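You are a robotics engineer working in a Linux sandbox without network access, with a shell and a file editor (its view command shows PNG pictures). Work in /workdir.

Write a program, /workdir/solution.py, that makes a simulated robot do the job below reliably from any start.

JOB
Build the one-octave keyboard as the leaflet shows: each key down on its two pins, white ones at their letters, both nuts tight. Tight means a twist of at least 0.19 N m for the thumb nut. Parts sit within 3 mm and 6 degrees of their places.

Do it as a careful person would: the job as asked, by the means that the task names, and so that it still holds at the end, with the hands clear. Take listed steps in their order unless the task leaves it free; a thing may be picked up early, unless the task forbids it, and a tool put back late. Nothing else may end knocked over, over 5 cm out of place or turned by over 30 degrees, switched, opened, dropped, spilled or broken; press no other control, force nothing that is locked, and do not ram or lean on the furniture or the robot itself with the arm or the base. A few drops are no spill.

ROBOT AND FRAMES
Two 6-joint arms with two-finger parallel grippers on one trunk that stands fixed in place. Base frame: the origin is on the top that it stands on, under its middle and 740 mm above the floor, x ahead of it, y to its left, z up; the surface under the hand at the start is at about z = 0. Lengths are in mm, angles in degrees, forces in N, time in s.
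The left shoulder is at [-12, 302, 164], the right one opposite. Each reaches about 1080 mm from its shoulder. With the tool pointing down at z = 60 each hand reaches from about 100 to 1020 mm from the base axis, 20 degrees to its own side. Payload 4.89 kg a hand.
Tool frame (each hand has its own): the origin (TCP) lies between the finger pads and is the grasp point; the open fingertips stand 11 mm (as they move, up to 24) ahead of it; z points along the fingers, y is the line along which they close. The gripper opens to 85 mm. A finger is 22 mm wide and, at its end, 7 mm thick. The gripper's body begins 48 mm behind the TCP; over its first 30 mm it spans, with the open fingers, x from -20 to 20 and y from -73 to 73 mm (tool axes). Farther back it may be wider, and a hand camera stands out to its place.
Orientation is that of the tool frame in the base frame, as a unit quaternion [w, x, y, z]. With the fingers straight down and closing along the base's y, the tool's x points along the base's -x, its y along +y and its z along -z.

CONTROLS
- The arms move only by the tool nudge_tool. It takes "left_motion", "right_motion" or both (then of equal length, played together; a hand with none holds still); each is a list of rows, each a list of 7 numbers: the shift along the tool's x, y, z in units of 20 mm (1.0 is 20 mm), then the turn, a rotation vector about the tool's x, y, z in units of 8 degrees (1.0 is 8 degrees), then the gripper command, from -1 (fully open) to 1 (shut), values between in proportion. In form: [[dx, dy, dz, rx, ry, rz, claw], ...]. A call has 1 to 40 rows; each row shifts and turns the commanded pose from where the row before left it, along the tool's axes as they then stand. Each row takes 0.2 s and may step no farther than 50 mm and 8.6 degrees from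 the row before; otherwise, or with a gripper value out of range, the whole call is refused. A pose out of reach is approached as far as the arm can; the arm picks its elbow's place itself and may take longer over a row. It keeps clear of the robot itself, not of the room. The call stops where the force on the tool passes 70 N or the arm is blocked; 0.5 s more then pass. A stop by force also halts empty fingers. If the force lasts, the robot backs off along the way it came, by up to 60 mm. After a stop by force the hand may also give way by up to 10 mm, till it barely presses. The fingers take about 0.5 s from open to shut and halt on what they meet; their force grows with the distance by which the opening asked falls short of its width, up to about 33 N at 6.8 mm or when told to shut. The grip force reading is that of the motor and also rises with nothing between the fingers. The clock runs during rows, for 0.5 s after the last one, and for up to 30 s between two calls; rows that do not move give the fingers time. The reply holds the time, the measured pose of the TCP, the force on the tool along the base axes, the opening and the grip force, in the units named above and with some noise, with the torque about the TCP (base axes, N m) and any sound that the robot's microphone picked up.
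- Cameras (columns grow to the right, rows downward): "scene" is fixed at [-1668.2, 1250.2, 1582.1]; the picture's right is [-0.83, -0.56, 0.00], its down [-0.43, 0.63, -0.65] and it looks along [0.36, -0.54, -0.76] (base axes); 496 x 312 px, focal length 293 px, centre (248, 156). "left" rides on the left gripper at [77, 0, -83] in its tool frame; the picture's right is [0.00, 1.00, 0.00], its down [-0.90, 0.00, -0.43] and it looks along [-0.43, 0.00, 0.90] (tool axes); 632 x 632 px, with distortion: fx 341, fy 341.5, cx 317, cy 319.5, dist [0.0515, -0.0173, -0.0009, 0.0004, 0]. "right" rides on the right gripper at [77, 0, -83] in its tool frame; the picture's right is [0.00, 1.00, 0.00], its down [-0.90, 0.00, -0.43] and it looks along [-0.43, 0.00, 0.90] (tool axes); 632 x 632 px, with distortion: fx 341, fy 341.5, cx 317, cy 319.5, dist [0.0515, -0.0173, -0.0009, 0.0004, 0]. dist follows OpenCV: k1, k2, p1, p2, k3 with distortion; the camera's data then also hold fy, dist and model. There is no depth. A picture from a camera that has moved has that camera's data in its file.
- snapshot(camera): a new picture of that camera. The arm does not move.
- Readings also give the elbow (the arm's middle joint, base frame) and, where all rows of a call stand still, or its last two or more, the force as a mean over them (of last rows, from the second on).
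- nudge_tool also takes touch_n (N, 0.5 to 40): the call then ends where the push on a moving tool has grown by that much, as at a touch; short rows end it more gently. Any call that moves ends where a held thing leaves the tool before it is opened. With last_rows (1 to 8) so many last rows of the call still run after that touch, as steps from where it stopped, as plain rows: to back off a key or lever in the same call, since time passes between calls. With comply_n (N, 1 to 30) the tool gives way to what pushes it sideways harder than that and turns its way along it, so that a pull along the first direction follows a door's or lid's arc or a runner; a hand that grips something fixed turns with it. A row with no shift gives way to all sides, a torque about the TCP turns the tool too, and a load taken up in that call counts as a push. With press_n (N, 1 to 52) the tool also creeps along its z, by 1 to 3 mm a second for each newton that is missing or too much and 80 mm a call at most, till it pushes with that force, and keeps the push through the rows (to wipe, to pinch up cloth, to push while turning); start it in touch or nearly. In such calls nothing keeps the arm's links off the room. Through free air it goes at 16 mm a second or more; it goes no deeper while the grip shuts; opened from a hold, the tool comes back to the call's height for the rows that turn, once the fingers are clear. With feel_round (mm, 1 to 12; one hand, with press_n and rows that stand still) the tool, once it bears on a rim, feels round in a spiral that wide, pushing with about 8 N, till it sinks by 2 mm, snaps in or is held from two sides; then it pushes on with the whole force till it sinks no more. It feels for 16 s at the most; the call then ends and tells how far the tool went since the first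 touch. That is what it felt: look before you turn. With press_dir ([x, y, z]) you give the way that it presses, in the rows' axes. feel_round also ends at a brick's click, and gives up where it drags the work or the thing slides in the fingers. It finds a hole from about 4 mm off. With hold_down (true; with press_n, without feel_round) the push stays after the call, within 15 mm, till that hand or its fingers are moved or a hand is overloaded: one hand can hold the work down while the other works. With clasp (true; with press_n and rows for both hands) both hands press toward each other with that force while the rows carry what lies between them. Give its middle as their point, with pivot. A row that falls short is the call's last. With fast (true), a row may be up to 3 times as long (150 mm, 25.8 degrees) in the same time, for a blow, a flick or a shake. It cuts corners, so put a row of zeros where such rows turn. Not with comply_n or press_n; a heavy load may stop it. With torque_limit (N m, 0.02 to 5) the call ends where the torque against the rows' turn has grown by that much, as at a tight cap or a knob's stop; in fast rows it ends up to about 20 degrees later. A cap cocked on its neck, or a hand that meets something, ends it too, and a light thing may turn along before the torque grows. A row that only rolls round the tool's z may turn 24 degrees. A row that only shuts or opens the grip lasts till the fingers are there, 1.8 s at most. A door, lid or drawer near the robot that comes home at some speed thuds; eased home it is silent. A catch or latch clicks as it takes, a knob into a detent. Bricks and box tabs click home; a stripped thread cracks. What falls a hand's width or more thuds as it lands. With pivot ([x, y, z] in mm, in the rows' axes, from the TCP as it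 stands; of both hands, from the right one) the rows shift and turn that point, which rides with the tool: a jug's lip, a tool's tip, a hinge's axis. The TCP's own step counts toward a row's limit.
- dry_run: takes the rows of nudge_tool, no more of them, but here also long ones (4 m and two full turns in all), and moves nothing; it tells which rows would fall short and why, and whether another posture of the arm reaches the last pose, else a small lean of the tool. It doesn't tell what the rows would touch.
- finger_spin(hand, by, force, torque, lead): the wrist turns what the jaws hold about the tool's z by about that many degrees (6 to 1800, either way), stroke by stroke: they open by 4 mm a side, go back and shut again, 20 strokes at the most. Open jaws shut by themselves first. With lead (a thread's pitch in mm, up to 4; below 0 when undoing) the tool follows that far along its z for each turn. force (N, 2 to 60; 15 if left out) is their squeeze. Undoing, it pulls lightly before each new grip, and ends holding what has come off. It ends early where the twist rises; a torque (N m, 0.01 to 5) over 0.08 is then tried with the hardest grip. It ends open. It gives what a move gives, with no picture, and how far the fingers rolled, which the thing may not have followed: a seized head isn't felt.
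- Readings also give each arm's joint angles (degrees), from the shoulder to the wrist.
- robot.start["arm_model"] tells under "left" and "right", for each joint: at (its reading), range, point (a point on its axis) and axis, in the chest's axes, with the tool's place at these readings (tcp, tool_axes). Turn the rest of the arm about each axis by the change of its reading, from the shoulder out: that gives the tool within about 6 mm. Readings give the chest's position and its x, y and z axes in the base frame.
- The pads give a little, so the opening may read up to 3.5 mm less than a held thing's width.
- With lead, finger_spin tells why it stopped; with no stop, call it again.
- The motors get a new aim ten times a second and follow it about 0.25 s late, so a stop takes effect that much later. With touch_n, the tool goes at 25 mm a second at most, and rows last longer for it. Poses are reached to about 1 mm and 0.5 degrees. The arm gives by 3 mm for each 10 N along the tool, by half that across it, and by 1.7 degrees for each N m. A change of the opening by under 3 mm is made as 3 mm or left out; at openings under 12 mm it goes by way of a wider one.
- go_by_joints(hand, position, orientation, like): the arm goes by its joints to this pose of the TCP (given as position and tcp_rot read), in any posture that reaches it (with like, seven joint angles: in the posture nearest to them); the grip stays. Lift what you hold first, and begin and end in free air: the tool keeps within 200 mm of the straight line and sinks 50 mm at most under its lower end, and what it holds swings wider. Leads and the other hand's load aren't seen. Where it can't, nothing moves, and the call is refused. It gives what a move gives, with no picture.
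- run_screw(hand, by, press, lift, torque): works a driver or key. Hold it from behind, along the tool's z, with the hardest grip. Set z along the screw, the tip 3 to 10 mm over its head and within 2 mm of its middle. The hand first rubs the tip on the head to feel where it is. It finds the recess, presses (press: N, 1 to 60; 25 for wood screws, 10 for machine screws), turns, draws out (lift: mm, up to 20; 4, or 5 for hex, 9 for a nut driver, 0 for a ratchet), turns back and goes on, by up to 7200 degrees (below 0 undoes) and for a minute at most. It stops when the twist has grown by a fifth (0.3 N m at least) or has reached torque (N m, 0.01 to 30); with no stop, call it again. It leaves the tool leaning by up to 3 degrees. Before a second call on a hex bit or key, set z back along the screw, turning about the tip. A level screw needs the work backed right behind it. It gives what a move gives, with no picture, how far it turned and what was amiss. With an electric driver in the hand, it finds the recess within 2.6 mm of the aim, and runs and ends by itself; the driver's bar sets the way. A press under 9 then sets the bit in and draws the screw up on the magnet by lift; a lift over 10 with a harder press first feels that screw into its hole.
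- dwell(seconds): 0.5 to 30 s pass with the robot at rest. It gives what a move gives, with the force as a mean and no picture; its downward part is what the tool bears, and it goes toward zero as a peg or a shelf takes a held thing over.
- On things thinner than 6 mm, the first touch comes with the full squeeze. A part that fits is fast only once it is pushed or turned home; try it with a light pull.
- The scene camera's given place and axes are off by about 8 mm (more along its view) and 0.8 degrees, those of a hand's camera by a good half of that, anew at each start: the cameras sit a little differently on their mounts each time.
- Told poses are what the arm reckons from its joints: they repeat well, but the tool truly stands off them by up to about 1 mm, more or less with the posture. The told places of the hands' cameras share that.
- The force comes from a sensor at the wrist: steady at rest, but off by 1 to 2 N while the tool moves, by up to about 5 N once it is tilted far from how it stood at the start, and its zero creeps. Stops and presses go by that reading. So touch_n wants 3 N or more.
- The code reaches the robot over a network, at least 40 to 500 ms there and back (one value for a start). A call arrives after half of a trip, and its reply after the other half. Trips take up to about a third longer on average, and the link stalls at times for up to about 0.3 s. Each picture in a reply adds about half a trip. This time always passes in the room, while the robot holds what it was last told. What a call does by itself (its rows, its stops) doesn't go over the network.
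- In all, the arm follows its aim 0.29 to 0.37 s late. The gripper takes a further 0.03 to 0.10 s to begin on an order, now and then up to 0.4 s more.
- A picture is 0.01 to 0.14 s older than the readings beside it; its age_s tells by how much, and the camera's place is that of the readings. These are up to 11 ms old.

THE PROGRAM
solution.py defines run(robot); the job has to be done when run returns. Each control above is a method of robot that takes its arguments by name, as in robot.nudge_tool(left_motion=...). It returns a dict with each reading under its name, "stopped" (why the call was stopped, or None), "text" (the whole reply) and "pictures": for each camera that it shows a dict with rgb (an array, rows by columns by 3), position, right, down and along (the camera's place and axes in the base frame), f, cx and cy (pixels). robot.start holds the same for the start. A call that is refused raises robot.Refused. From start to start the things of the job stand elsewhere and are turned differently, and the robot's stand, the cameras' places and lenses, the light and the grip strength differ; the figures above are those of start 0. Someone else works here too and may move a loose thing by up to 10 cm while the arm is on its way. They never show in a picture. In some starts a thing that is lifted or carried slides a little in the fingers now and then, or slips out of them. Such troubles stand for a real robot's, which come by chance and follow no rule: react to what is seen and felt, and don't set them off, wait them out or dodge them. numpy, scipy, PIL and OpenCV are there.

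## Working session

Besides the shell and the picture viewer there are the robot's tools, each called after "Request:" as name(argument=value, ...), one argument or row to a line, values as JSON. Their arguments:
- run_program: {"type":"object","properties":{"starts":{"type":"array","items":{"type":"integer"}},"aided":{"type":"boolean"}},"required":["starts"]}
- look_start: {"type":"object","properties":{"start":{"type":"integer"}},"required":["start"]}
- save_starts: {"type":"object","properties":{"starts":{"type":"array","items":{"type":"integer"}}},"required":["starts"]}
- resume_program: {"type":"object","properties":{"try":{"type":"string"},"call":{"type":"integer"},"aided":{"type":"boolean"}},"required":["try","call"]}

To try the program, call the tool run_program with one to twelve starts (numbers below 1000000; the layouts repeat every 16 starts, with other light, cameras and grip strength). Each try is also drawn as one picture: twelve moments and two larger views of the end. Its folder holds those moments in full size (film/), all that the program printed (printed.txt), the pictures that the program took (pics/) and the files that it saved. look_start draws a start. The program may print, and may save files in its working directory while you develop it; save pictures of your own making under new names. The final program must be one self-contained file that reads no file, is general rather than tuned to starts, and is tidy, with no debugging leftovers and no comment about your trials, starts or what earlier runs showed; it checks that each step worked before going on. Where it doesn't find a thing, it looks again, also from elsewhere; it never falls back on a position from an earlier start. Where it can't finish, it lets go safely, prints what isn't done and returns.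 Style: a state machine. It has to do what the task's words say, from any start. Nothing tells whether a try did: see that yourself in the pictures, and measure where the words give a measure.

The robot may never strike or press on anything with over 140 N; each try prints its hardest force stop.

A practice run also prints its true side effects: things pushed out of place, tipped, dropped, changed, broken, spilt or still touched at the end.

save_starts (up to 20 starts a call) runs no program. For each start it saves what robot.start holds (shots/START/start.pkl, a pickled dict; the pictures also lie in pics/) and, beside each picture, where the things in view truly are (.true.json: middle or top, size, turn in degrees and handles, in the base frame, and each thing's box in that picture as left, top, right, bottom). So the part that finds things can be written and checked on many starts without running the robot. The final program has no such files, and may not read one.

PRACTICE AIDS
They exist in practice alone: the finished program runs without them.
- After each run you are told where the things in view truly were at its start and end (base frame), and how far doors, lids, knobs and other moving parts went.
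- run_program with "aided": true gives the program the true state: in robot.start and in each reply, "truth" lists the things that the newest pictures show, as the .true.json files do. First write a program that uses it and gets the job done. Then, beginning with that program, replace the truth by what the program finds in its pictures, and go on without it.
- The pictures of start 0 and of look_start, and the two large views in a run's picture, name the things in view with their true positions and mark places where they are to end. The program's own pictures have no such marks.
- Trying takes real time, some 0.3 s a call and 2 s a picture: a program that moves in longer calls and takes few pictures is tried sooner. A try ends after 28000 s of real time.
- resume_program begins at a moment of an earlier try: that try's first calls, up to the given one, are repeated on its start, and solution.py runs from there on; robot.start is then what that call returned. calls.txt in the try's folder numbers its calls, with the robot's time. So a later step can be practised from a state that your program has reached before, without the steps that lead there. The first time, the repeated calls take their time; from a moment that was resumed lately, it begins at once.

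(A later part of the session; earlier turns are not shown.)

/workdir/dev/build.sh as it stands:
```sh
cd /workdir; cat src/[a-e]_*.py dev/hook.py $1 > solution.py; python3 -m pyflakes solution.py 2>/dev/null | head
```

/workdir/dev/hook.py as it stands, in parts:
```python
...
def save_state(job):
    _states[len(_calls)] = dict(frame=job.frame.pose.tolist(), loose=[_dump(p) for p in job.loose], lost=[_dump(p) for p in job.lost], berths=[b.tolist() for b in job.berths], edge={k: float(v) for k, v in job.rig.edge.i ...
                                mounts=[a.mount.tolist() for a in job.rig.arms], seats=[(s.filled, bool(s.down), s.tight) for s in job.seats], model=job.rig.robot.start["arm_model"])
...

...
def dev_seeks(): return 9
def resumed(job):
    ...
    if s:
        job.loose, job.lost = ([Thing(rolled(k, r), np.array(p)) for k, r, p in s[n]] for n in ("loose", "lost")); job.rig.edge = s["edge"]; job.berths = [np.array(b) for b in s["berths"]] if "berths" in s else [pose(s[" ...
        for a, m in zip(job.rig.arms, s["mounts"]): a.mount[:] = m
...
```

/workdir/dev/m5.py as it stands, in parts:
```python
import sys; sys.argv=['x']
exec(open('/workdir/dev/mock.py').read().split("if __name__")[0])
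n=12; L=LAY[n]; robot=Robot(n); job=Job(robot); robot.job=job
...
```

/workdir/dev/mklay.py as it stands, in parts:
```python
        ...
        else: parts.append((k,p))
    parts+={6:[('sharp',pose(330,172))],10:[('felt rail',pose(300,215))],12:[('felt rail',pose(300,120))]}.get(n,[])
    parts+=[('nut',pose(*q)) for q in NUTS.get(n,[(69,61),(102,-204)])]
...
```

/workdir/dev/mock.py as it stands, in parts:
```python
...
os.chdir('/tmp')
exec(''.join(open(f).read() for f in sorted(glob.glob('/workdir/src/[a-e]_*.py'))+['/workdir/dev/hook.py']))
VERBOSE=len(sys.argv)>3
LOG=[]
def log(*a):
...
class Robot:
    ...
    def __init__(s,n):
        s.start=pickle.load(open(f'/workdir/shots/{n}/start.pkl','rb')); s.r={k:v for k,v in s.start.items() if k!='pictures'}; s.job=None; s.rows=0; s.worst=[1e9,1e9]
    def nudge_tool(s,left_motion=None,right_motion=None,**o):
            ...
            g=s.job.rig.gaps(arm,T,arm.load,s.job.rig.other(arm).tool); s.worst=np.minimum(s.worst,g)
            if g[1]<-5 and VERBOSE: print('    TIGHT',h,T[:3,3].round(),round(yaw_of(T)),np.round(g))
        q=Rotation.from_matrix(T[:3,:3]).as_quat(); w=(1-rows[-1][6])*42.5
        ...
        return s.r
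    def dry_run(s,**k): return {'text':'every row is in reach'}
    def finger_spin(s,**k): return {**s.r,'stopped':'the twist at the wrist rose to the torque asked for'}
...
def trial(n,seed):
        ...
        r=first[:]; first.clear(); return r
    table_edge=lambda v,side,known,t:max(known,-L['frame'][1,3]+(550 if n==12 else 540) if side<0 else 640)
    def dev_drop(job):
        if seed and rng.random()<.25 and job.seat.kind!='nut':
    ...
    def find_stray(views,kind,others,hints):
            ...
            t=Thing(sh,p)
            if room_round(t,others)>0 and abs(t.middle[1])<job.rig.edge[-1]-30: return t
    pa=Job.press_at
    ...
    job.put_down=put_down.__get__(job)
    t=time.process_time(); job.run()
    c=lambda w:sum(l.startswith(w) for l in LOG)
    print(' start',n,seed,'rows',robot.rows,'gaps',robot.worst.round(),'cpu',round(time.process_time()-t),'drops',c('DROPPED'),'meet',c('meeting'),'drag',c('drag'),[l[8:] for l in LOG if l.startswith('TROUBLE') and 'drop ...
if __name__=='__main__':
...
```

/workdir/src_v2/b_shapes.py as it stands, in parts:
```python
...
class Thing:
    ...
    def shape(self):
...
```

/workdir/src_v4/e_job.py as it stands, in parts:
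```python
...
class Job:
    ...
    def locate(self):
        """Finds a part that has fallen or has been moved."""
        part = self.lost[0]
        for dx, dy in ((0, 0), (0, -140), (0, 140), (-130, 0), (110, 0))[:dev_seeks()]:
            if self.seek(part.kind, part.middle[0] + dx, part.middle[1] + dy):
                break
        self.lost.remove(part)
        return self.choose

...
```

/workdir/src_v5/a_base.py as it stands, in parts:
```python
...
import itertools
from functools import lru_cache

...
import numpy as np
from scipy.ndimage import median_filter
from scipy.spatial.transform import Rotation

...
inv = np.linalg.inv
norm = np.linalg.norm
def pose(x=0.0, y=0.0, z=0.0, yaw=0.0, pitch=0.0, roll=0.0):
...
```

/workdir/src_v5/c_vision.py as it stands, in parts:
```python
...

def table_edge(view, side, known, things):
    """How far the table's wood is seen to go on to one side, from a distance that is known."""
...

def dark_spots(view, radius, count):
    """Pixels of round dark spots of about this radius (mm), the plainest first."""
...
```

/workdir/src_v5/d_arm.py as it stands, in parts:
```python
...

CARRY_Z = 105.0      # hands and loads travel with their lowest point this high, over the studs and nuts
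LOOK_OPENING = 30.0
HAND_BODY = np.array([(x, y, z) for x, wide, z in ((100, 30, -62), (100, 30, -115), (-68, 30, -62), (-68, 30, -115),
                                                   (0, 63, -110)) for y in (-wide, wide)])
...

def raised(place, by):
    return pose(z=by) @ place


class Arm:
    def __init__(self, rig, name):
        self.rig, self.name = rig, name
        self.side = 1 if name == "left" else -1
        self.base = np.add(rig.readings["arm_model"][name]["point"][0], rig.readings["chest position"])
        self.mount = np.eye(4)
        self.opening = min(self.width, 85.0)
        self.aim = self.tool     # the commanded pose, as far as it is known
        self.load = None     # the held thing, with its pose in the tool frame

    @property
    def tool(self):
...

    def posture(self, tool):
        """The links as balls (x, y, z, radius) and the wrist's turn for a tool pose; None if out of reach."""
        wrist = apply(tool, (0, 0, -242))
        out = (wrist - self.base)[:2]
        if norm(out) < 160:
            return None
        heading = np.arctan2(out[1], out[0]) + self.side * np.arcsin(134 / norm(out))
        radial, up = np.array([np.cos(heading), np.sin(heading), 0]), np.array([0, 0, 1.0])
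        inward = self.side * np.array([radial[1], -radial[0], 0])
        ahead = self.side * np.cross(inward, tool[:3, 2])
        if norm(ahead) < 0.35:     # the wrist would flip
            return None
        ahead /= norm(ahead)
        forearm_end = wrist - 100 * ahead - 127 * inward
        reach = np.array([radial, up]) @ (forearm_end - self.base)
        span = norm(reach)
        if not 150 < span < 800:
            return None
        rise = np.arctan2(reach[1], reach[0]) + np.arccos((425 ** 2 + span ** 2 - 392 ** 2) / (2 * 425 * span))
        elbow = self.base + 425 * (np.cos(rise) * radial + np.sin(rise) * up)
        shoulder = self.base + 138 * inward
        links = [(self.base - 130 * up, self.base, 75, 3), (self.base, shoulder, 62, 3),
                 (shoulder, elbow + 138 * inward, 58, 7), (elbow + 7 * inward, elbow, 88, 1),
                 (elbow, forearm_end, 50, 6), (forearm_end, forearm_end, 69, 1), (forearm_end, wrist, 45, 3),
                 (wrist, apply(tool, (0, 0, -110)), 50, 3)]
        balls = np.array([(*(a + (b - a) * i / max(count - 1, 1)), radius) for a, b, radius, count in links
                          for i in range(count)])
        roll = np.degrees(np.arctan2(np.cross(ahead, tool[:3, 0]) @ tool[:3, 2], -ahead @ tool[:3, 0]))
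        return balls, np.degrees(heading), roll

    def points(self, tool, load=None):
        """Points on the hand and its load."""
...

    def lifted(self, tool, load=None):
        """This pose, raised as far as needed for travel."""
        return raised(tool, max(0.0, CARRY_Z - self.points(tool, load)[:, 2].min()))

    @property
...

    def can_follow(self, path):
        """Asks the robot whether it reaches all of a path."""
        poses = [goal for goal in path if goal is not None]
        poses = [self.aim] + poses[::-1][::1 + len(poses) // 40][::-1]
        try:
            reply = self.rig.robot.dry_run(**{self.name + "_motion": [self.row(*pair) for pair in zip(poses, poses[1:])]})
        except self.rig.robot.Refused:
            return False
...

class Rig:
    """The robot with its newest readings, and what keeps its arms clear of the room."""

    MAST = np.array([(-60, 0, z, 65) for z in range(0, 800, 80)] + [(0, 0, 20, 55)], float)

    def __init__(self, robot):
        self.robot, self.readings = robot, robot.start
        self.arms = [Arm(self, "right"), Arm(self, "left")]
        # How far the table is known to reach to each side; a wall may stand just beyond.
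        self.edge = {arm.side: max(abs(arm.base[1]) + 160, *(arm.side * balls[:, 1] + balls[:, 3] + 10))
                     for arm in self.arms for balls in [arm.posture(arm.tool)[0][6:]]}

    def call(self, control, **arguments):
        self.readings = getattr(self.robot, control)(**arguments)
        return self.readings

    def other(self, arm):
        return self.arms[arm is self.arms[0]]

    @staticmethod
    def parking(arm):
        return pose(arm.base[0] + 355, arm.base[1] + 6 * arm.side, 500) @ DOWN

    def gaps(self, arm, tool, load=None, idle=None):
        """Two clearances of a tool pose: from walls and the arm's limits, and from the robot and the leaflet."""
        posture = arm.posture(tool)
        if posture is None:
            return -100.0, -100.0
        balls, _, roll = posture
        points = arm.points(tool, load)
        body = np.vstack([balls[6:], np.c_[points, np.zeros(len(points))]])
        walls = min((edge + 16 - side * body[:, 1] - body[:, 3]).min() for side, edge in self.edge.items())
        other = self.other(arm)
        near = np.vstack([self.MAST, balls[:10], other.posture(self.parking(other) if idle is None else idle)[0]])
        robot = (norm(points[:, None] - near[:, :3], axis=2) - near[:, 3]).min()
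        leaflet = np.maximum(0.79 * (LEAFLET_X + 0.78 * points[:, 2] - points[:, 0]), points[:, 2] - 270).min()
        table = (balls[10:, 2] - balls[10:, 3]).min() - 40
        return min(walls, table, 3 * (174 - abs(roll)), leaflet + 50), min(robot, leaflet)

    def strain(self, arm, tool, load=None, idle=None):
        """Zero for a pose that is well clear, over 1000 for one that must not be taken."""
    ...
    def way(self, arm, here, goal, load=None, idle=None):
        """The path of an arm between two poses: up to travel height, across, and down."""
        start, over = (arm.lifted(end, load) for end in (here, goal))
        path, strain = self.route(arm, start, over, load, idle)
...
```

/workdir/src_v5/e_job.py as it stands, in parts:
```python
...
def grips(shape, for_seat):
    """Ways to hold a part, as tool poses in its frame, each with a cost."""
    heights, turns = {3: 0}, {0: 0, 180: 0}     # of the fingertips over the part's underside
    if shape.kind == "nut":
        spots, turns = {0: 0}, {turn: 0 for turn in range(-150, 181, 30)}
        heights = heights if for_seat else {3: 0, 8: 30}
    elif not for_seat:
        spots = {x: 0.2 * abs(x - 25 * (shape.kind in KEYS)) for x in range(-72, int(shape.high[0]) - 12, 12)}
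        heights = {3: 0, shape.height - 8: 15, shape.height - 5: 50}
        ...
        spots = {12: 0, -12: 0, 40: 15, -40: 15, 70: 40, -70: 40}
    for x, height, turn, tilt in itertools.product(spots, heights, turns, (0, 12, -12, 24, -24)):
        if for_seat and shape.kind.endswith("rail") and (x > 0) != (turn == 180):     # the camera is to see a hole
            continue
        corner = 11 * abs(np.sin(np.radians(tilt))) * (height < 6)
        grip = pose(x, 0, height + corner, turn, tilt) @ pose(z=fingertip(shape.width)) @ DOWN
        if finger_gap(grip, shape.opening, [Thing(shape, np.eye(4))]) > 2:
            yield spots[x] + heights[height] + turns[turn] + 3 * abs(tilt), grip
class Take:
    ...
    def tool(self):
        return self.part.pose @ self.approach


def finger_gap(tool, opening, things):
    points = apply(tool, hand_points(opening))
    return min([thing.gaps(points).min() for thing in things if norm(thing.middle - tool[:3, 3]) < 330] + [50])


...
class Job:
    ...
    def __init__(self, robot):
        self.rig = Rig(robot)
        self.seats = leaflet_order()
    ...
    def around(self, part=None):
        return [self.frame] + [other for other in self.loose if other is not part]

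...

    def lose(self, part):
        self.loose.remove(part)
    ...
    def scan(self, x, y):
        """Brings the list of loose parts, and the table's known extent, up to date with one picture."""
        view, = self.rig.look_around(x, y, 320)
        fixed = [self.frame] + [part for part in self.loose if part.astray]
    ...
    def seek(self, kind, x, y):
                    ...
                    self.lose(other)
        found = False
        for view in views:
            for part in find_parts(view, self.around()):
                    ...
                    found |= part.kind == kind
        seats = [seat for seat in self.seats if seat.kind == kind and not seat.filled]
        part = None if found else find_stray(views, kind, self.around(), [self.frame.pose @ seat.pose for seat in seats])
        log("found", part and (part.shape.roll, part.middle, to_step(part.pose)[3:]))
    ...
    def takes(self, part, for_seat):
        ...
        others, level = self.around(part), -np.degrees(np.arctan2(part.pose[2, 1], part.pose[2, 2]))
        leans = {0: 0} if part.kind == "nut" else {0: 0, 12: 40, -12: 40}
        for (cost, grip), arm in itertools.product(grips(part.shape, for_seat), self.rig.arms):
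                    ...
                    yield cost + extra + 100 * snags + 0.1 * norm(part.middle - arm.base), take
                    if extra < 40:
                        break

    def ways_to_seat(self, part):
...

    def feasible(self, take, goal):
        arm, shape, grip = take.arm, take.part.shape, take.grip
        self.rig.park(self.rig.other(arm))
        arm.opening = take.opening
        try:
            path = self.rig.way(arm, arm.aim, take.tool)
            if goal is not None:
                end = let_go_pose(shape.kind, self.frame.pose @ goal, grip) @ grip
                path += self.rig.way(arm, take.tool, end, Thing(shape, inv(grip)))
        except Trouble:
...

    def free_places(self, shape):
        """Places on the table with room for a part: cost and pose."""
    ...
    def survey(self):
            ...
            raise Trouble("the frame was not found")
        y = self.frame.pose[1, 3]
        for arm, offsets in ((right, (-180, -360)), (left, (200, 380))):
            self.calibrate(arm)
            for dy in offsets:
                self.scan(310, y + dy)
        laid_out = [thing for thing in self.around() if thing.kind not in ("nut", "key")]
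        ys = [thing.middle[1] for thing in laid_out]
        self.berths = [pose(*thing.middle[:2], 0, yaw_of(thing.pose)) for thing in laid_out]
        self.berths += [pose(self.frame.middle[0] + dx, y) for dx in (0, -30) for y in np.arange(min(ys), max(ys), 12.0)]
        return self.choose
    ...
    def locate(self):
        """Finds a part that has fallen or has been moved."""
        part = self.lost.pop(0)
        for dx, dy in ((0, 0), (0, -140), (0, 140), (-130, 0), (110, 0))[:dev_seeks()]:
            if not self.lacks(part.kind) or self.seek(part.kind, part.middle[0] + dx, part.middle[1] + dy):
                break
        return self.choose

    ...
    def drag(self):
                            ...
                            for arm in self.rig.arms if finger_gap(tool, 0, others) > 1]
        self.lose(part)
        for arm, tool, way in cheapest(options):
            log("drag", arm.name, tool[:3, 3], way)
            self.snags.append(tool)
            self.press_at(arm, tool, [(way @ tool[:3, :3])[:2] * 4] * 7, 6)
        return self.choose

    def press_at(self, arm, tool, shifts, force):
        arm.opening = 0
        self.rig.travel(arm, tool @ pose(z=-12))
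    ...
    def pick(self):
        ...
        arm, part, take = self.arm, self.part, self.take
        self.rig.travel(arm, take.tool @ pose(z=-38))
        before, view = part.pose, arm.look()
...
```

```bash
cd /workdir; python3 - <<'EOF'
import re
p='src/d_arm.py'; s=open(p).read()
s=s.replace('''CARRY_Z = 105.0      # hands and loads travel with their lowest point this high, over the studs and nuts
''','''CARRY_Z = 105.0     # hands and loads travel with their lowest point this high, over the studs and nuts
SLIDE_Z = 38.0     # or this high, over the parts on the table, to get out from under the robot's shoulders
''')
s=s.replace('''def raised(place, by):
    return pose(z=by) @ place
''','''def raised(place, by):
    return pose(z=by) @ place


def rod_gaps(rods, points):
    """The distances of points from some rods with round ends (two points and a radius each)."""
    along, offsets = rods[:, 3:6] - rods[:, :3], points[:, None] - rods[:, :3]
    share = (np.einsum("ijk,jk->ij", offsets, along) / (along * along).sum(1)).clip(0, 1)
    return (norm(offsets - share[..., None] * along, axis=2) - rods[:, 6]).min(1)


def halting(corners):
    """A path through these poses that halts at each."""
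    return [step for before, corner in zip(corners, corners[1:]) if apart(before, corner) > 0.1 for step in (corner, None)]
''')
a=s.index('    def posture(self'); b=s.index('    def points(self')
s=s[:a]+'''    def posture(self, tool):
        """The links as rods, and the turns of the first and last joints, for a tool pose; None if out of reach."""
        wrist = apply(tool, (0, 0, -242))
        out = (wrist - self.base)[:2]
        if norm(out) < 150:
            return None
        heading = np.arctan2(out[1], out[0]) + self.side * np.arcsin(134 / norm(out))
        radial, up = np.array([np.cos(heading), np.sin(heading), 0]), np.array([0, 0, 1.0])
        inward = self.side * np.array([radial[1], -radial[0], 0])
        ahead = self.side * np.cross(inward, tool[:3, 2])
        if norm(ahead) < 0.35:     # the wrist would flip
            return None
        ahead /= norm(ahead)
        forearm_end = wrist - 100 * ahead - 127 * inward
        reach = np.array([radial, up]) @ (forearm_end - self.base)
        span = norm(reach)
        if not 145 < span < 800:
            return None
        rise = np.arctan2(reach[1], reach[0]) + np.arccos((425 ** 2 + span ** 2 - 392 ** 2) / (2 * 425 * span))
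        elbow = self.base + 425 * (np.cos(rise) * radial + np.sin(rise) * up)
        links = [(self.base - 165 * up, self.base - 150 * up, 75), (self.base - 130 * up, self.base + 15 * up, 65),
                 (self.base, self.base + 145 * inward, 62), (self.base + 138 * inward, elbow + 138 * inward, 46),
                 (elbow + 152 * inward, elbow - 20 * inward, 62), (elbow, forearm_end, 44),
                 (forearm_end - 12 * inward, wrist - 100 * ahead, 54), (wrist - 112 * ahead, wrist, 52),
                 (wrist, apply(tool, (0, 0, -112)), 48)]
        roll = np.degrees(np.arctan2(np.cross(ahead, tool[:3, 0]) @ tool[:3, 2], -ahead @ tool[:3, 0]))
        return np.array([(*a, *b, radius) for a, b, radius in links]), np.degrees(heading), roll

'''+s[b:]
s=s.replace('''    def lifted(self, tool, load=None):
        """This pose, raised as far as needed for travel."""
        return raised(tool, max(0.0, CARRY_Z - self.points(tool, load)[:, 2].min()))
''','''    def lifted(self, tool, load=None, height=CARRY_Z):
        """This pose, raised till nothing of the hand and its load is below this height."""
        return raised(tool, max(0.0, height - self.points(tool, load)[:, 2].min()))
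''')
a=s.index('    def can_follow'); b=s.index('        try:\n            reply = self.rig.robot.dry_run')
s=s[:a]+'''    def can_follow(self, path):
        """Asks the robot whether it reaches all of a path."""
        stride = 1 + len(path) // max(1, 38 - sum(goal is None for goal in path))
        poses = [self.aim] + [goal for i, (goal, following) in enumerate(zip(path, [*path[1:], None]))
                              if goal is not None and (following is None or i % stride == 0)]
'''+s[b:]
a=s.index('class Rig:')
s=s[:a]+'''class Rig:
    """The robot with its newest readings, and what keeps its arms clear of the room."""

    MAST = np.array([(0, 0, 0, 5, 0, 30, 42), (-20, 0, 80, -150, 0, 700, 16)], float)

    def __init__(self, robot, things):
        self.robot, self.readings, self.things = robot, robot.start, things
        self.arms = [Arm(self, "right"), Arm(self, "left")]
        # How far the room is known to reach to each side; a wall may stand there.
        self.wall = {arm.side: max(abs(arm.base[1]) + 176, (arm.side * links[:, [1, 4]] + links[:, 6:]).max() + 26)
                     for arm in self.arms for links in [arm.posture(arm.tool)[0]]}

    def call(self, control, **arguments):
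        self.readings = getattr(self.robot, control)(**arguments)
        return self.readings

    def other(self, arm):
        return self.arms[arm is self.arms[0]]

    def make_room(self, thing):
        """The table reaches a little beyond a thing that lies on it."""
        for side in self.wall:
            self.wall[side] = max(self.wall[side], (side * apply(thing.pose, thing.shape.hull)[:, 1]).max() + 42)

    @staticmethod
    def parking(arm):
        return pose(arm.base[0] + 355, arm.base[1] + 6 * arm.side, 500) @ DOWN

    def gaps(self, arm, tool, load=None, idle=None):
        """Clearances of a tool pose: from what the robot does not heed, from what it does, and from the leaflet."""
        posture, other = arm.posture(tool), self.other(arm)
        if posture is None:
            return -100.0, -100.0, 0.0
        links, _, roll = posture
        points = arm.points(tool, load)
        foreign = np.vstack([self.MAST, other.posture(self.parking(other) if idle is None else idle)[0]])
        near = np.vstack([foreign, links[:4]])
        hand, held = np.split(rod_gaps(near, points), [len(points) - (len(load.shape.hull) if load else 0)])
        axes = np.linspace(links[:, :3], links[:, 3:6], 6, axis=1)
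        robot = min(hand.min() + 5, *((rod_gaps(rods, axes[some].reshape(-1, 3)) - links[some, 6].repeat(6)).min()
                                      for rods, some in ((foreign, slice(3, 6)), (near, slice(6, 9)))))
        walls = min(wall - max((side * points[:, 1]).max(), (side * links[3:, [1, 4]] + links[3:, 6:]).max())
                    for side, wall in self.wall.items())
        table = (links[4:, [2, 5]] - links[4:, 6:]).min() - 40
        leaflet = np.maximum(0.79 * (LEAFLET_X + 0.78 * points[:, 2] - points[:, 0]), points[:, 2] - 270).min()
        return min(walls, table, leaflet + 50, 3 * (174 - abs(roll)), *(held - 6)), robot, leaflet

    def strain(self, arm, tool, load=None, idle=None):
        """Zero for a pose that is well clear, over 1000 for one that must not be taken."""
        room, robot, leaflet = self.gaps(arm, tool, load, idle)
        return (1000 * max(0, 6 - room, -robot) + max(0, 25 - room)
                + 0.2 * max(0, 38 - robot) ** 2 + 0.05 * max(0, 20 - leaflet) ** 2)

    def ascent(self, arm, tool, load=None, idle=None):
        """The corners of the way up to travel height from a pose. Close to the robot it first leads aside."""
        best, least, low = None, np.inf, arm.lifted(tool, load, SLIDE_Z)
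        if apart(arm.lifted(tool, load), tool) < 3:
            return [tool]
        for far, angle in [(0, 0), *itertools.product((35, 70, 110, 160), range(0, 360, 30))]:
            if far > least:
                break
            aside = pose(*pose(yaw=angle)[:3, 0] * far) @ low
            top = arm.lifted(aside, load)
            slide = np.linspace(low, aside, 2 + far // 30)[1:]
            cost = far + 3 * max(self.strain(arm, step, load, idle) for step in [*slide, *np.linspace(aside, top, 3)[1:]])
            if cost < least and (far == 0 or all(thing.gaps(arm.points(step, load)).min() > 6
                                                 for thing in self.things() for step in slide)):
                best, least = [tool, low, aside, top] if far else [tool, top], cost
        if least > 3000 + 4 * self.strain(arm, tool, load, idle):
            raise Trouble(f"the {arm.name} arm has no free way up")
        return best

    def routes(self, arm, start, goal, load=None, idle=None):
        """Paths between two poses at travel height, the easiest first."""
        postures = [arm.posture(end) for end in (start, goal)]
        if None in postures:
            return
        yaw = yaw_of(start)
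        turn = sum(postures[1][1:]) - sum(postures[0][1:])
        turn += wrap(yaw_of(goal) - yaw - turn)
        lean, last_lean = (pose(yaw=-yaw_of(end)) @ pose(*-end[:3, 3]) @ end for end in (start, goal))
        tilt = to_step(inv(lean) @ last_lean)
        limit = 1000 + 3 * self.strain(arm, start, load, idle)

        def through(*corners):
            path, strain = [], 0.0
            for a, b in zip(corners, corners[1:]):
                count = int(max(norm(b[:3] - a[:3]) / 45, abs(b[3] - a[3]) * (abs(turn) + norm(tilt)) / 8)) + 1
                for x, y, z, share in np.linspace(a, b, count + 1)[1:]:
                    path.append(pose(x, y, z, yaw + share * turn) @ lean @ from_step(share * tilt))
                    strain += self.strain(arm, path[-1], load, idle) + 1
                    if strain > limit:
                        return np.inf, path
                path.append(None)
            return strain, path

        first, last = np.r_[start[:3, 3], 0], np.r_[goal[:3, 3], 1]
        options = [through(first, last)]
        if options[0][0] < len(options[0][1]) + 10 + 2 * self.strain(arm, goal, load, idle):
            yield options.pop()[1]
        for x, y, (a, b) in itertools.product((340, 410, 270, 480), np.linspace(first[1], last[1], 3),
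                                              ((0, 1), (0, 0), (1, 1), (0.5, 0.5))):
            via = x, y, (first[2] + last[2]) / 2
            options.append(through(first, np.r_[via, a], *([np.r_[via, b]] if a != b else []), last))
        yield from (path for strain, path in sorted(options, key=lambda option: option[0])[:3] if strain < limit)

    def way(self, arm, goal, load=None, idle=None, lead=()):
        """A path to a pose that the robot can follow after a leading one: up to travel height, across, and down."""
        here = [step for step in (arm.aim, *lead) if step is not None][-1]
        up, down = (self.ascent(arm, end, load, idle) for end in (here, goal))
        for route in self.routes(arm, up[-1], down[-1], load, idle):
            path = [*lead, *halting(up), *route, *halting(down[::-1])][:-1]
            if arm.can_follow(path):
                return path
        raise Trouble(f"the {arm.name} arm has no free way")

    def reaches(self, arm, *stations):
        """Whether an arm can go to these stations in turn, each a pose and the load on the way there."""
        self.park(self.other(arm))
        path = []
        try:
            for goal, load in stations:
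                path = self.way(arm, goal, load, lead=path)
        except Trouble:
            return False
        return True

    def park(self, arm):
        spot, idle = self.parking(arm), self.other(arm).tool
        if apart(arm.tool, spot) > 10:
            if arm.tool[0, 3] > 480:     # clear of the leaflet
                arm.move(arm.lifted(arm.aim, arm.load, 300))
            arm.move(*self.way(arm, spot, arm.load, idle))

    def travel(self, arm, goal):
        self.park(self.other(arm))
        arm.move(*self.way(arm, goal, arm.load))

    def look_around(self, x, y, z, offsets=((0, 0),), arms=None):
        """Pictures from some offsets round this place, or round the nearest one that a hand comes to with ease."""
        x, options = np.clip(x, 150, LEAFLET_X - 50), []
        shifts = sorted(itertools.product(range(-100, 151, 25), range(-350, 351, 25)), key=norm)
        for (dx, dy), arm in itertools.product(shifts, arms or self.arms):
            tools = [pose(x + dx + ahead, y + dy + left, z) @ DOWN for ahead, left in offsets]
            cost = 0.5 * np.hypot(dx, dy) + 0.05 * norm((x, y, z) - arm.base) + 0.04 * apart(arm.tool, tools[0])
            if len(options) < 20 or cost < options[-1][0]:
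                options.append((cost + max(self.strain(arm, tool) for tool in tools), arm, tools))
                options = sorted(options, key=lambda option: option[0])[:20]
        for _, arm, tools in options:
            if self.reaches(arm, *((tool, None) for tool in tools)):
                arm.opening, views = LOOK_OPENING, []
                for tool in tools:
                    self.travel(arm, tool)
                    views.append(arm.look())
                return views
        raise Trouble("no hand can look there")
'''
open(p,'w').write(s)

p='src/c_vision.py'; s=open(p).read()
a=s.index('def table_edge'); b=s.index('def dark_spots'); s=s[:a]+s[b:]
open(p,'w').write(s)
p='src/a_base.py'; s=open(p).read(); s=s.replace('from scipy.ndimage import median_filter\n',''); open(p,'w').write(s)
EOF
grep -n "rig.way\|can_follow\|rig.edge\|lifted" src/e_job.py
```

```text
163:        for side, known in self.rig.edge.items():
164:            self.rig.edge[side] = table_edge(view, side, known, [self.frame])
165:        log("scan", x, y, [*map(int, self.rig.edge.values())], " ".join("%s(%d,%d)" % (p.kind, *p.middle[:2]) for p in self.loose))
224:                    extra += 8 * max(0, 5 - gap) + max(self.rig.strain(arm, tool), self.rig.strain(arm, arm.lifted(tool)))
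247:            path = self.rig.way(arm, arm.aim, take.tool)
250:                path += self.rig.way(arm, take.tool, end, Thing(shape, inv(grip)))
253:        return arm.can_follow(path)
420:        arm.move(arm.lifted(arm.aim, arm.load))
433:            giver_path = self.rig.way(giver, giver.aim, giving, giver.load)
434:            taker_path = self.rig.way(taker, taker.aim, taking @ pose(z=-90), idle=giving)
435:            if giver.can_follow(giver_path) and taker.can_follow(taker_path + [taking]):
463:            if arm.can_follow(self.rig.way(arm, arm.aim, tool, arm.load)):
477:        self.rig.travel(arm, arm.lifted(end @ grip, arm.load))
```

```bash
cd /workdir; python3 - <<'EOF'
p='src/d_arm.py'; s=open(p).read()
s=s.replace("path = [*lead, *halting(up), *route, *halting(down[::-1])][:-1]","path = [*lead, *halting(up), *route, *halting(down[::-1])]")
open(p,'w').write(s)
p='src/e_job.py'; s=open(p).read()
def rep(a,b):
    global s
    assert s.count(a)==1,(s.count(a),a)
    s=s.replace(a,b)
rep("self.rig = Rig(robot)","self.rig = Rig(robot, self.around)")
rep("return [self.frame] + [other for other in self.loose if other is not part]","return [thing for thing in (self.frame, *self.loose) if thing not in (None, part)]")
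rep('''    def lose(self, part):''','''    def laid_out(self):
        """The frame and the long parts that lie upright on the table."""
        return [thing for thing in self.around() if thing.kind not in ("nut", "key") and not thing.astray]

    def lose(self, part):''')
rep('''        """Brings the list of loose parts, and the table's known extent, up to date with one picture."""
''','''        """Brings the list of loose parts up to date with one picture."""
''')
rep('''        for side, known in self.rig.edge.items():
            self.rig.edge[side] = table_edge(view, side, known, [self.frame])
        log("scan", x, y, [*map(int, self.rig.edge.values())]''','''        self.rig.make_room(self.laid_out())
        log("scan", x, y, view.tool[:2, 3], [*map(int, self.rig.wall.values())]''')
rep('''        found = False
        for view in views:''','''        found = False
        for view in views:''')
rep('''        seats = [seat for seat in self.seats if seat.kind == kind and not seat.filled]
        part = None''','''        self.rig.make_room(self.laid_out())
        seats = [seat for seat in self.seats if seat.kind == kind and not seat.filled]
        part = None''')
rep('''        y = self.frame.pose[1, 3]
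        for arm, offsets''','''        y = self.frame.pose[1, 3]
        self.rig.make_room([self.frame])
        for arm, offsets''')
rep('''        laid_out = [thing for thing in self.around() if thing.kind not in ("nut", "key")]
        ys = [thing.middle[1] for thing in laid_out]
        self.berths = [pose(*thing.middle[:2], 0, yaw_of(thing.pose)) for thing in laid_out]
''','''        ys = [thing.middle[1] for thing in self.laid_out()]
        self.berths = [pose(*thing.middle[:2], 0, yaw_of(thing.pose)) for thing in self.laid_out()]
''')
# grips
rep('''    heights, turns = {3: 0}, {0: 0, 180: 0}     # of the fingertips over the part's underside
    if shape.kind == "nut":
        spots, turns = {0: 0}, {turn: 0 for turn in range(-150, 181, 30)}
        heights = heights if for_seat else {3: 0, 8: 30}
''','''    heights, turns = {3: 0}, {0: 0, 180: 0}     # of the fingertips over the part's underside
    tilts = (0, 12, -12, 24, -24) if for_seat else (0, 12, -12, 24, -24, 36, -36)
    if shape.kind == "nut":
        spots, turns = {0: 0}, {turn: 0 for turn in range(-165, 181, 15)}
        heights, tilts = (heights, (0,)) if for_seat else ({3: 0, 8: 30}, tilts)
''')
rep('''itertools.product(spots, heights, turns, (0, 12, -12, 24, -24)):''','''itertools.product(spots, heights, turns, tilts):''')
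rep('''        corner = 11 * abs(np.sin(np.radians(tilt))) * (height < 6)
        grip = pose(x, 0, height + corner, turn, tilt) @ pose(z=fingertip(shape.width)) @ DOWN
''','''        sink = abs(np.sin(np.radians(tilt))) * (height < 6)     # a low grip is by the pads' lower corners
        grip = pose(x, 0, height + 5 * sink, turn, tilt) @ pose(-6 * np.sign(tilt * sink), 0, fingertip(shape.width)) @ DOWN
''')
rep('''{0: 0, 12: 40, -12: 40}''','''{0: 0, 10: 30, -10: 30, 20: 80, -20: 80}''')
rep('''                    extra += 8 * max(0, 5 - gap) + max(self.rig.strain(arm, tool), self.rig.strain(arm, arm.lifted(tool)))
''','''                    load = Thing(part.shape, inv(grip))
                    extra += 8 * max(0, 5 - gap) + self.rig.strain(arm, tool)
                    extra += min(60, self.rig.strain(arm, arm.lifted(tool, load), load))
''')
rep('''                    if extra < 40:
                        break
''','''                    if extra < 40 or abs(tool[1, 3]) < self.rig.wall[np.sign(tool[1, 3]) or 1] - 150:
                        break
''')
a=s.index("    def feasible(self"); b=s.index("    def free_places")
s=s[:a]+'''    def feasible(self, take, goal):
        arm, shape, grip = take.arm, take.part.shape, take.grip
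        load, arm.opening = Thing(shape, inv(grip)), take.opening
        end = arm.lifted(take.tool, load) if goal is None else let_go_pose(shape.kind, self.frame.pose @ goal, grip) @ grip
        return self.rig.reaches(arm, (take.tool, None), (self.rig.parking(arm) if goal is None else end, load))

'''.replace("        end = arm.lifted(take.tool, load) if goal is None else let_go_pose","        end = self.rig.parking(arm) if goal is None else let_go_pose").replace("(self.rig.parking(arm) if goal is None else end, load)","(end, load)")+s[b:]
rep('''        part = self.lost.pop(0)
        for dx, dy in ((0, 0), (0, -140), (0, 140), (-130, 0), (110, 0))[:dev_seeks()]:
            if not self.lacks(part.kind) or self.seek(part.kind, part.middle[0] + dx, part.middle[1] + dy):
                break
''','''        part = self.lost[0]
        for dx, dy in ((0, 0), (0, -140), (0, 140), (-130, 0), (110, 0))[:dev_seeks()]:
            if not self.lacks(part.kind) or self.seek(part.kind, part.middle[0] + dx, part.middle[1] + dy):
                break
        self.lost.remove(part)
''')
rep('''        self.lose(part)
        for arm, tool, way in cheapest(options):
            log("drag", arm.name, tool[:3, 3], way)
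            self.snags.append(tool)
            self.press_at(arm, tool, [(way @ tool[:3, :3])[:2] * 4] * 7, 6)
        return self.choose
''','''        self.lose(part)
        for arm, tool, way in cheapest(options, 16):
            if self.rig.reaches(arm, (tool, None)):
                log("drag", arm.name, tool[:3, 3], way)
                self.snags.append(tool)
                self.press_at(arm, tool, [(way @ tool[:3, :3])[:2] * 4] * 7, 6)
                break
        return self.choose
''')
rep("        arm.move(arm.lifted(arm.aim, arm.load))\n","        arm.move(*halting(self.rig.ascent(arm, arm.aim, arm.load)))\n")
rep('''            giver_path = self.rig.way(giver, giver.aim, giving, giver.load)
            taker_path = self.rig.way(taker, taker.aim, taking @ pose(z=-90), idle=giving)
            if giver.can_follow(giver_path) and taker.can_follow(taker_path + [taking]):
                break
''','''            with suppress(Trouble):
                giver_path = self.rig.way(giver, giving, giver.load)
                taker_path = self.rig.way(taker, taking @ pose(z=-90), idle=giving)
                break
''')
rep("if arm.can_follow(self.rig.way(arm, arm.aim, tool, arm.load)):","if self.rig.reaches(arm, (tool, arm.load)):")
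open(p,'w').write(s)
p='src/d_arm.py'; s=open(p).read()
rep('''    def make_room(self, thing):
        """The table reaches a little beyond a thing that lies on it."""
        for side in self.wall:
''','''    def make_room(self, things):
        """The room reaches a little beyond the things on the table."""
        for side, thing in itertools.product(self.wall, things):
''')
open(p,'w').write(s)
p='src/a_base.py'; s=open(p).read()
rep("from functools","from contextlib import suppress\nfrom functools")
open(p,'w').write(s)

p='dev/hook.py'; s=open(p).read()
s=s.replace('edge={k: float(v) for k, v in job.rig.edge.items()}','wall={k: float(v) for k, v in job.rig.wall.items()}').replace('job.rig.edge = s["edge"]','job.rig.wall = s.get("wall", job.rig.wall); job.rig.make_room(job.loose)')
open(p,'w').write(s)

p='dev/mock.py'; s=open(p).read()
s=s.replace("s.worst=[1e9,1e9]","s.worst=[1e9]*3").replace("if g[1]<-5 and VERBOSE","if (g[1]<20 or g[0]<6) and VERBOSE")
s=s.replace("    table_edge=lambda v,side,known,t:max(known,-L['frame'][1,3]+(550 if n==12 else 540) if side<0 else 640)\n","").replace("job.rig.edge[-1]-30","job.rig.wall[-1]-46")
s=s.replace("    def dry_run(s,**k): return {'text':'every row is in reach'}","""    def dry_run(s,left_motion=None,right_motion=None):
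        h='left' if left_motion else 'right'; rows=left_motion or right_motion; arm=[a for a in s.job.rig.arms if a.name==h][0]; T=arm.tool; s.dry=getattr(s,'dry',0)+1
        assert 1<=len(rows)<=40
        s.far=max(getattr(s,'far',0),sum(norm(r[:3])*20 for r in rows))
        for r in rows:
            T=T@from_step(np.array(r[:6])*(20,20,20,8,8,8))
            if s.job.rig.gaps(arm,T,None,s.job.rig.other(arm).tool)[1]<24: return {'text':'short'}
        return {'text':'every row is in reach'}""")
s=s.replace("'drag',c('drag'),","'drag',c('drag'),'dry',robot.dry,c('dry'),int(robot.far),'put',[l.split()[2] for l in LOG if l.startswith('put down')],'lean',[(l.split()[2],l.split()[-1]) for l in LOG if l.startswith('plan') and abs(float(l.split()[-1]))>1],")
open(p,'w').write(s)
p='dev/mklay.py'; s=open(p).read()
a=s.index("NUTS="); b=s.index("\n",a)
s=s[:a]+"NUTS={0:[(190,85),(202,216)],1:[(39,-159),(109,-159)],2:[(89,-240),(61,-89)],3:[(50,-128),(145,84)],4:[(139,56),(213,135)],6:[(75,124),(139,3)],8:[(151,-124),(178,-46)],9:[(125,-310),(107,-191)],10:[(99,-100),(60,290)],11:[(69,61),(113,-5)],12:[(8,-164),(74,-293)],13:[(115,-92),(171,-117)],14:[(88,186),(177,118)],15:[(150,27),(171,-34)],5:[(20,-270),(140,-330)],7:[(60,-70),(100,-260)]}"+s[b:]
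s=s.replace("parts+={6:[('sharp',pose(330,172))],10:[('felt rail',pose(300,215))],12:[('felt rail',pose(300,120))]}.get(n,[])","parts+={6:[('sharp',pose(234-21,173))],10:[('felt rail',pose(224,203,0,3))],12:[('felt rail',pose(37,-97,0,-5))]}.get(n,[])")
open(p,'w').write(s)
EOF
python3 dev/mklay.py; sh dev/build.sh; (python3 dev/mock.py "range(0,16,2)" [0] > /tmp/m0.txt 2>&1 &  python3 dev/mock.py "range(1,16,2)" [0] > /tmp/m1.txt 2>&1; wait); cat /tmp/m0.txt /tmp/m1.txt | cut -c1-330
```

```text
0 16; 1 16; 2 16; 3 16; 4 16; 5 16; 6 16; 7 16; 8 16; 9 16; 10 16; 11 16; 12 16; 13 16; 14 16; 15 16; 
Still running in the background as job /tmp/bash_jobs.1000/154b218a45fa (pid 5758).
```

```bash
cat /tmp/m0.txt /tmp/m1.txt | cut -c1-330
```

```text
The keyboard is built.
 start 0 0 rows 1507 gaps [11. 30. 10.] cpu 35 drops 0 meet 0 drag 0 dry 205 48 1155 put ['nut'] lean [('F', '10.0'), ('G', '-10.0')] []
The keyboard is built.
 start 2 0 rows 1483 gaps [ 6. 25. 30.] cpu 27 drops 0 meet 0 drag 0 dry 155 0 1234 put ['nut'] lean [('G', '-10.0')] []
The keyboard is built.
 start 4 0 rows 1414 gaps [ 7. 27. 15.] cpu 24 drops 0 meet 0 drag 0 dry 152 0 1325 put [] lean [('G', '-10.0')] []
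The keyboard is built.
 start 6 0 rows 1515 gaps [ -2.  27. -12.] cpu 18 drops 0 meet 0 drag 0 dry 152 0 1415 put [] lean [] []
The keyboard is built.
 start 8 0 rows 1388 gaps [27. 34. 25.] cpu 16 drops 0 meet 0 drag 0 dry 150 0 1265 put [] lean [] []
The keyboard is built.
 start 10 0 rows 1533 gaps [-18.  35. -68.] cpu 18 drops 0 meet 0 drag 0 dry 159 0 1844 put ['nut'] lean [('F', '10.0')] []
The keyboard is built.
 start 12 0 rows 1498 gaps [-13.  29. -63.] cpu 17 drops 0 meet 0 drag 0 dry 155 0 1341 put ['nut'] lean [('G', '-10.0')] []
The keyboard is built.
 start 14 0 rows 1551 gaps [  4.  50. -21.] cpu 15 drops 0 meet 0 drag 0 dry 159 0 1467 put ['nut'] lean [] []
The keyboard is built.
 start 1 0 rows 1506 gaps [20. 31.  5.] cpu 34 drops 0 meet 0 drag 0 dry 155 0 1304 put ['G'] lean [('G', '20.0')] []
The keyboard is built.
 start 3 0 rows 1398 gaps [24. 48. 12.] cpu 18 drops 0 meet 0 drag 0 dry 152 0 1125 put [] lean [] []
The keyboard is built.
 start 5 0 rows 1570 gaps [ 15.  25. -25.] cpu 29 drops 0 meet 0 drag 0 dry 160 0 1295 put ['nut', 'nut'] lean [] []
The keyboard is built.
 start 7 0 rows 1497 gaps [ -4.  28. -54.] cpu 20 drops 0 meet 0 drag 0 dry 155 0 1351 put ['nut'] lean [] []
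The keyboard is built.
 start 9 0 rows 1583 gaps [ 7. 29.  8.] cpu 25 drops 0 meet 0 drag 0 dry 160 0 1222 put ['nut', 'nut'] lean [('G', '10.0')] []
The keyboard is built.
 start 11 0 rows 1433 gaps [-16.  29.  25.] cpu 20 drops 0 meet 0 drag 0 dry 162 8 1541 put [] lean [('G', '-10.0')] []
The keyboard is built.
 start 13 0 rows 1366 gaps [11. 49.  9.] cpu 14 drops 0 meet 0 drag 0 dry 150 0 1324 put [] lean [('G', '-10.0')] []
```

```bash
cd /workdir; kill -- -$(cat /tmp/bash_jobs.1000/154b218a45fa/pid); (timeout 100 python3 -u dev/mock.py [15] [0] v > /tmp/m0.txt 2>&1 & timeout 100 python3 -u dev/mock.py [10,11] [0] v > /tmp/m1.txt 2>&1; wait); awk '/===== the stop rail/{f=1} f' /tmp/m0.txt | uniq -c | cut -c1-200 | head -30; grep -B2 TIGHT /tmp/m1.txt | cut -c1-170 | head -70
```

```text
      1 ===== the stop rail 227.4
      1 dry 26 short
      1 dry 27 short
      1 dry 26 short
      1 dry 27 short
      2 dry 25 short
      1 dry 22 short
      3 dry 23 short
      1 dry 22 short
      3 dry 23 short
      1 plan left stop rail [ 73. 218.   7.] [-77.04   0.    29.71 -18.82   0.   179.01] True 0.0
      2 dry 23 short
      1 dry 24 short
      1 TROUBLE the left arm has no free way
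      1 ===== the stop rail 229.4
      1 dry 26 short
      1 dry 27 short
      1 dry 26 short
      1 dry 27 short
      2 dry 25 short
      1 dry 22 short
      3 dry 23 short
      1 dry 22 short
      3 dry 23 short
      1 plan left stop rail [ 73. 218.   7.] [-77.04   0.    29.71 -18.82   0.   179.01] True 0.0
      2 dry 23 short
      1 dry 24 short
      1 TROUBLE the left arm has no free way
      1 ===== the stop rail 229.4
      1 dry 26 short
===== the stop rail 227.2
plan left stop rail [487. 240.   7.] [-12.     0.    27.24   0.    -0.     0.  ] False 0.0
    TIGHT left [475. 241.  46.] -7 [-18. 196. -68.]
    TIGHT left [475. 241.  65.] -7 [ -7. 200. -57.]
    TIGHT left [475. 241.  65.] -7 [ -7. 200. -57.]
    TIGHT left [475. 241.  65.] -7 [ -7. 200. -57.]
--
===== the right nut 264.8
plan left nut [ 60.  290.    6.5] [ -0.    -9.29  28.94  28.19 -28.19  86.76] True 0.0
    TIGHT left [ 60. 281.  48.] 90 [  3.  39. 345.]
    TIGHT left [ 60. 281.  67.] 90 [-18.  35. 357.]
    TIGHT left [ 60. 281.  67.] 90 [-18.  35. 357.]
    TIGHT left [ 60. 281.  67.] 90 [-18.  35. 357.]
--
dry 22 short
plan left felt rail [103. 208.   7.] [ 39.2    0.    29.15  18.82  -0.   179.01] False -0.0
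    TIGHT left [ 87. 164.  66.] 70 [ -7.  68. 334.]
    TIGHT left [ 87. 164.  66.] 70 [ -7.  68. 334.]
    TIGHT left [ 87. 164.  66.] 70 [ -7.  68. 334.]
    TIGHT left [ 87. 165.  62.] 70 [ -3.  65. 331.]
    TIGHT left [ 88. 166.  57.] 70 [  1.  63. 328.]
    TIGHT left [ 88. 166.  53.] 70 [  5.  60. 325.]
    TIGHT left [ 90. 171.  48.] 70 [  5.  61. 290.]
    TIGHT left [ 90. 171.  67.] 70 [-16.  74. 302.]
    TIGHT left [ 90. 171.  67.] 70 [-16.  74. 302.]
    TIGHT left [ 90. 171.  67.] 70 [-16.  74. 302.]
```

```bash
cd /workdir; python3 - <<'EOF'
p='src/e_job.py'; s=open(p).read()
def rep(a,b):
    global s
    assert s.count(a)==1,(s.count(a),a)
    s=s.replace(a,b)
rep('''        return self.part.pose @ self.approach
''','''        return self.part.pose @ self.approach

    @property
    def near(self):
        """Where the hand has a close look before it goes down."""
        return self.tool @ pose(z=-36)
''')
rep("self.rig.travel(arm, take.tool @ pose(z=-38))","self.rig.travel(arm, take.near)")
rep("extra += 8 * max(0, 5 - gap) + self.rig.strain(arm, tool)","extra += 8 * max(0, 5 - gap) + max(self.rig.strain(arm, tool), self.rig.strain(arm, take.near))")
rep('''        return self.rig.reaches(arm, (take.tool, None), (end, load))
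''','''        self.rig.park(self.rig.other(arm))
        try:
            self.rig.way(arm, end, load, lead=self.rig.way(arm, take.near) + [take.tool, None])
        except Trouble:
            return False
        return True
''')
rep("self.rig.reaches(arm, (tool, None))","self.rig.reaches(arm, tool @ pose(z=-12))")
rep('''            if self.rig.reaches(arm, (tool, arm.load)):''','''            if self.rig.reaches(arm, raised(tool, 30), tool):''')
open(p,'w').write(s)
p='src/d_arm.py'; s=open(p).read()
rep("slide = np.linspace(low, aside, 2 + far // 30)[1:]","slide = np.linspace(low, aside, 2 + far // 30)")
rep('''    def reaches(self, arm, *stations):
        """Whether an arm can go to these stations in turn, each a pose and the load on the way there."""''','''    def reaches(self, arm, *goals):
        """Whether an arm can go to these poses in turn."""''')
rep('''            for goal, load in stations:
                path = self.way(arm, goal, load, lead=path)''','''            for goal in goals:
                path = self.way(arm, goal, arm.load, lead=path)''')
rep("self.reaches(arm, *((tool, None) for tool in tools))","self.reaches(arm, *tools)")
open(p,'w').write(s)
p='src/e_job.py'; s=open(p).read()
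rep("self.rig.reaches(arm, raised(tool, 30), tool)","self.rig.reaches(arm, raised(tool, 30))")
open(p,'w').write(s)
p='dev/mock.py'; s=open(p).read()
rep("    t=time.process_time(); job.run()","    if os.environ.get('NOKEYS'): job.seats=[x for x in job.seats if x.kind not in KEYS]\n    t=time.process_time(); job.run()")
open(p,'w').write(s)
EOF
export NOKEYS=1; (timeout 250 python3 -u dev/mock.py [15,12] [0] v > /tmp/m0.txt 2>&1 & timeout 250 python3 -u dev/mock.py [11,14,6] [0] v > /tmp/m1.txt 2>&1; wait); cat /tmp/m0.txt /tmp/m1.txt | grep -v "^scan\|^calib\|^dry\|^{" | uniq -c | cut -c1-200 | head -90
```

```text
      1 ===== the felt rail 31.8
      1 plan left felt rail [322. 209.   7.] [-12.     0.    27.39   0.    -0.     0.  ] False 0.0
      1 ===== the stop rail 54.8
      1 plan left stop rail [ 73. 218.   7.] [-52.38   0.    29.62 -37.42   0.   176.07] True 0.0
      1 put down stop rail 0 [347. 191.   7.] 0.0
      1 ===== the stop rail 76.2
      1 plan left stop rail [347. 191.   7.] [-12.     0.    27.24   0.    -0.     0.  ] False 0.0
      1 ===== the left nut 99.2
      1 plan right nut [171.  -34.    6.5] [ 0.    0.   27.07  0.   -0.    0.  ] False 0.0
      1 ===== the right nut 112.0
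      1 plan right nut [150.   27.    6.5] [ 0.    0.   27.07  0.   -0.    0.  ] False 0.0
      1 The keyboard is built.
      1  start 15 0 rows 643 gaps [13. 31. 21.] cpu 23 drops 0 meet 0 drag 0 dry 79 14 1953 put ['stop'] lean [] []
      1 ===== the felt rail 33.0
      1 plan right felt rail [ 37. -97.   7.] [ 40.     0.    27.39   0.    -0.   180.  ] False 0.0
      1 ===== the stop rail 55.4
      1 plan right stop rail [484. 144.   7.] [-12.     0.    27.24   0.    -0.     0.  ] False 0.0
      1     TIGHT right [473. 148.  62.] -20 [ -3. 203. -53.]
      1 ===== the left nut 75.0
      1 plan right nut [   8.  -164.     6.5] [ 0.    0.   27.07  0.   -0.    0.  ] False 0.0
      1 ===== the right nut 89.8
      1 plan right nut [  74.  -293.     6.5] [   2.4     8.98   28.94  -32.85  -25.2  -101.09] True -0.0
      1 put down nut 0 [318.   55.    6.5] -0.0
      1 ===== the right nut 104.8
      1 plan right nut [318.   55.    6.5] [ 0.    0.   27.07  0.   -0.    0.  ] False 0.0
      1 The keyboard is built.
      1  start 12 0 rows 621 gaps [ -3.  29. -53.] cpu 9 drops 0 meet 0 drag 0 dry 59 0 1341 put ['nut'] lean [] []
      1 ===== the felt rail 30.4
      1 plan left felt rail [103. 208.   7.] [ 16.44  -0.    29.76  37.42  -0.   176.07] False -0.0
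      1 ===== the stop rail 53.4
      1 plan left stop rail [338. 324.   7.] [ 12.     0.    27.24   0.    -0.   180.  ] False 0.0
      1 ===== the left nut 71.0
      1 plan left nut [113.   -5.    6.5] [  0.     0.    27.07  -0.    -0.   -45.  ] False 0.0
      1 ===== the right nut 83.6
      1 plan right nut [69.  61.   6.5] [   0.      0.     27.07   -0.     -0.   -135.  ] False 0.0
      1 The keyboard is built.
      1  start 11 0 rows 554 gaps [16. 29. 32.] cpu 11 drops 0 meet 0 drag 0 dry 54 0 1447 put [] lean [] []
      1 ===== the felt rail 30.2
      1 plan left felt rail [233. 359.   7.] [-39.2    0.    29.15   0.   -12.     0.  ] False 0.0
      1     TIGHT left [272. 359.  48.] -180 [  4.  66. 139.]
      1 ===== the stop rail 54.6
      1 plan left stop rail [300. 412.   7.] [ 40.     0.    27.24   0.    -0.   180.  ] False 0.0
      1 ===== the left nut 77.2
      1 plan right nut [177.  118.    6.5] [ 0.    0.   27.07  0.   -0.    0.  ] False 0.0
      1 ===== the right nut 94.6
      1 plan left nut [ 88.  186.    6.5] [  0.    -9.29  28.94  28.19  28.19 -86.76] True -0.0
      1 put down nut 0 [336.  347.    6.5] -0.0
      1 ===== the right nut 111.0
      1 plan left nut [336.  347.    6.5] [ 0.    0.   27.07  0.   -0.    0.  ] False 0.0
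      1 The keyboard is built.
      1  start 14 0 rows 661 gaps [ 4. 53. 19.] cpu 11 drops 0 meet 0 drag 0 dry 60 0 1491 put ['nut'] lean [] []
      1 ===== the felt rail 30.2
      1 plan left felt rail [231. 362.   7.] [ 39.2    0.    29.15  18.82  -0.   179.01] False -0.0
      1     TIGHT left [270. 360.  48.] 177 [ -2.  65. 140.]
      3     TIGHT left [270. 360.  67.] 177 [  1.  69. 152.]
      1 ===== the stop rail 54.8
      1 plan left stop rail [264. 410.   7.] [-70.     0.    27.24   0.    -0.     0.  ] False 0.0
      1 ===== the left nut 77.6
      1 plan left nut [139.    3.    6.5] [ 0.    0.   27.07  0.   -0.    0.  ] False 0.0
      1 ===== the right nut 90.2
      1 plan right nut [ 75.  124.    6.5] [ 0.    0.   27.07  0.   -0.    0.  ] False 0.0
      1 The keyboard is built.
      1  start 6 0 rows 566 gaps [-2. 35. 13.] cpu 7 drops 0 meet 0 drag 0 dry 54 0 1415 put [] lean [] []
```

```bash
cd /workdir; cat > dev/x_nokeys.py <<'EOF'

_order = leaflet_order
def leaflet_order(): return [s for s in _order() if s.kind not in KEYS]
EOF
sh dev/build.sh dev/x_nokeys.py
```

```text
(no output)
```

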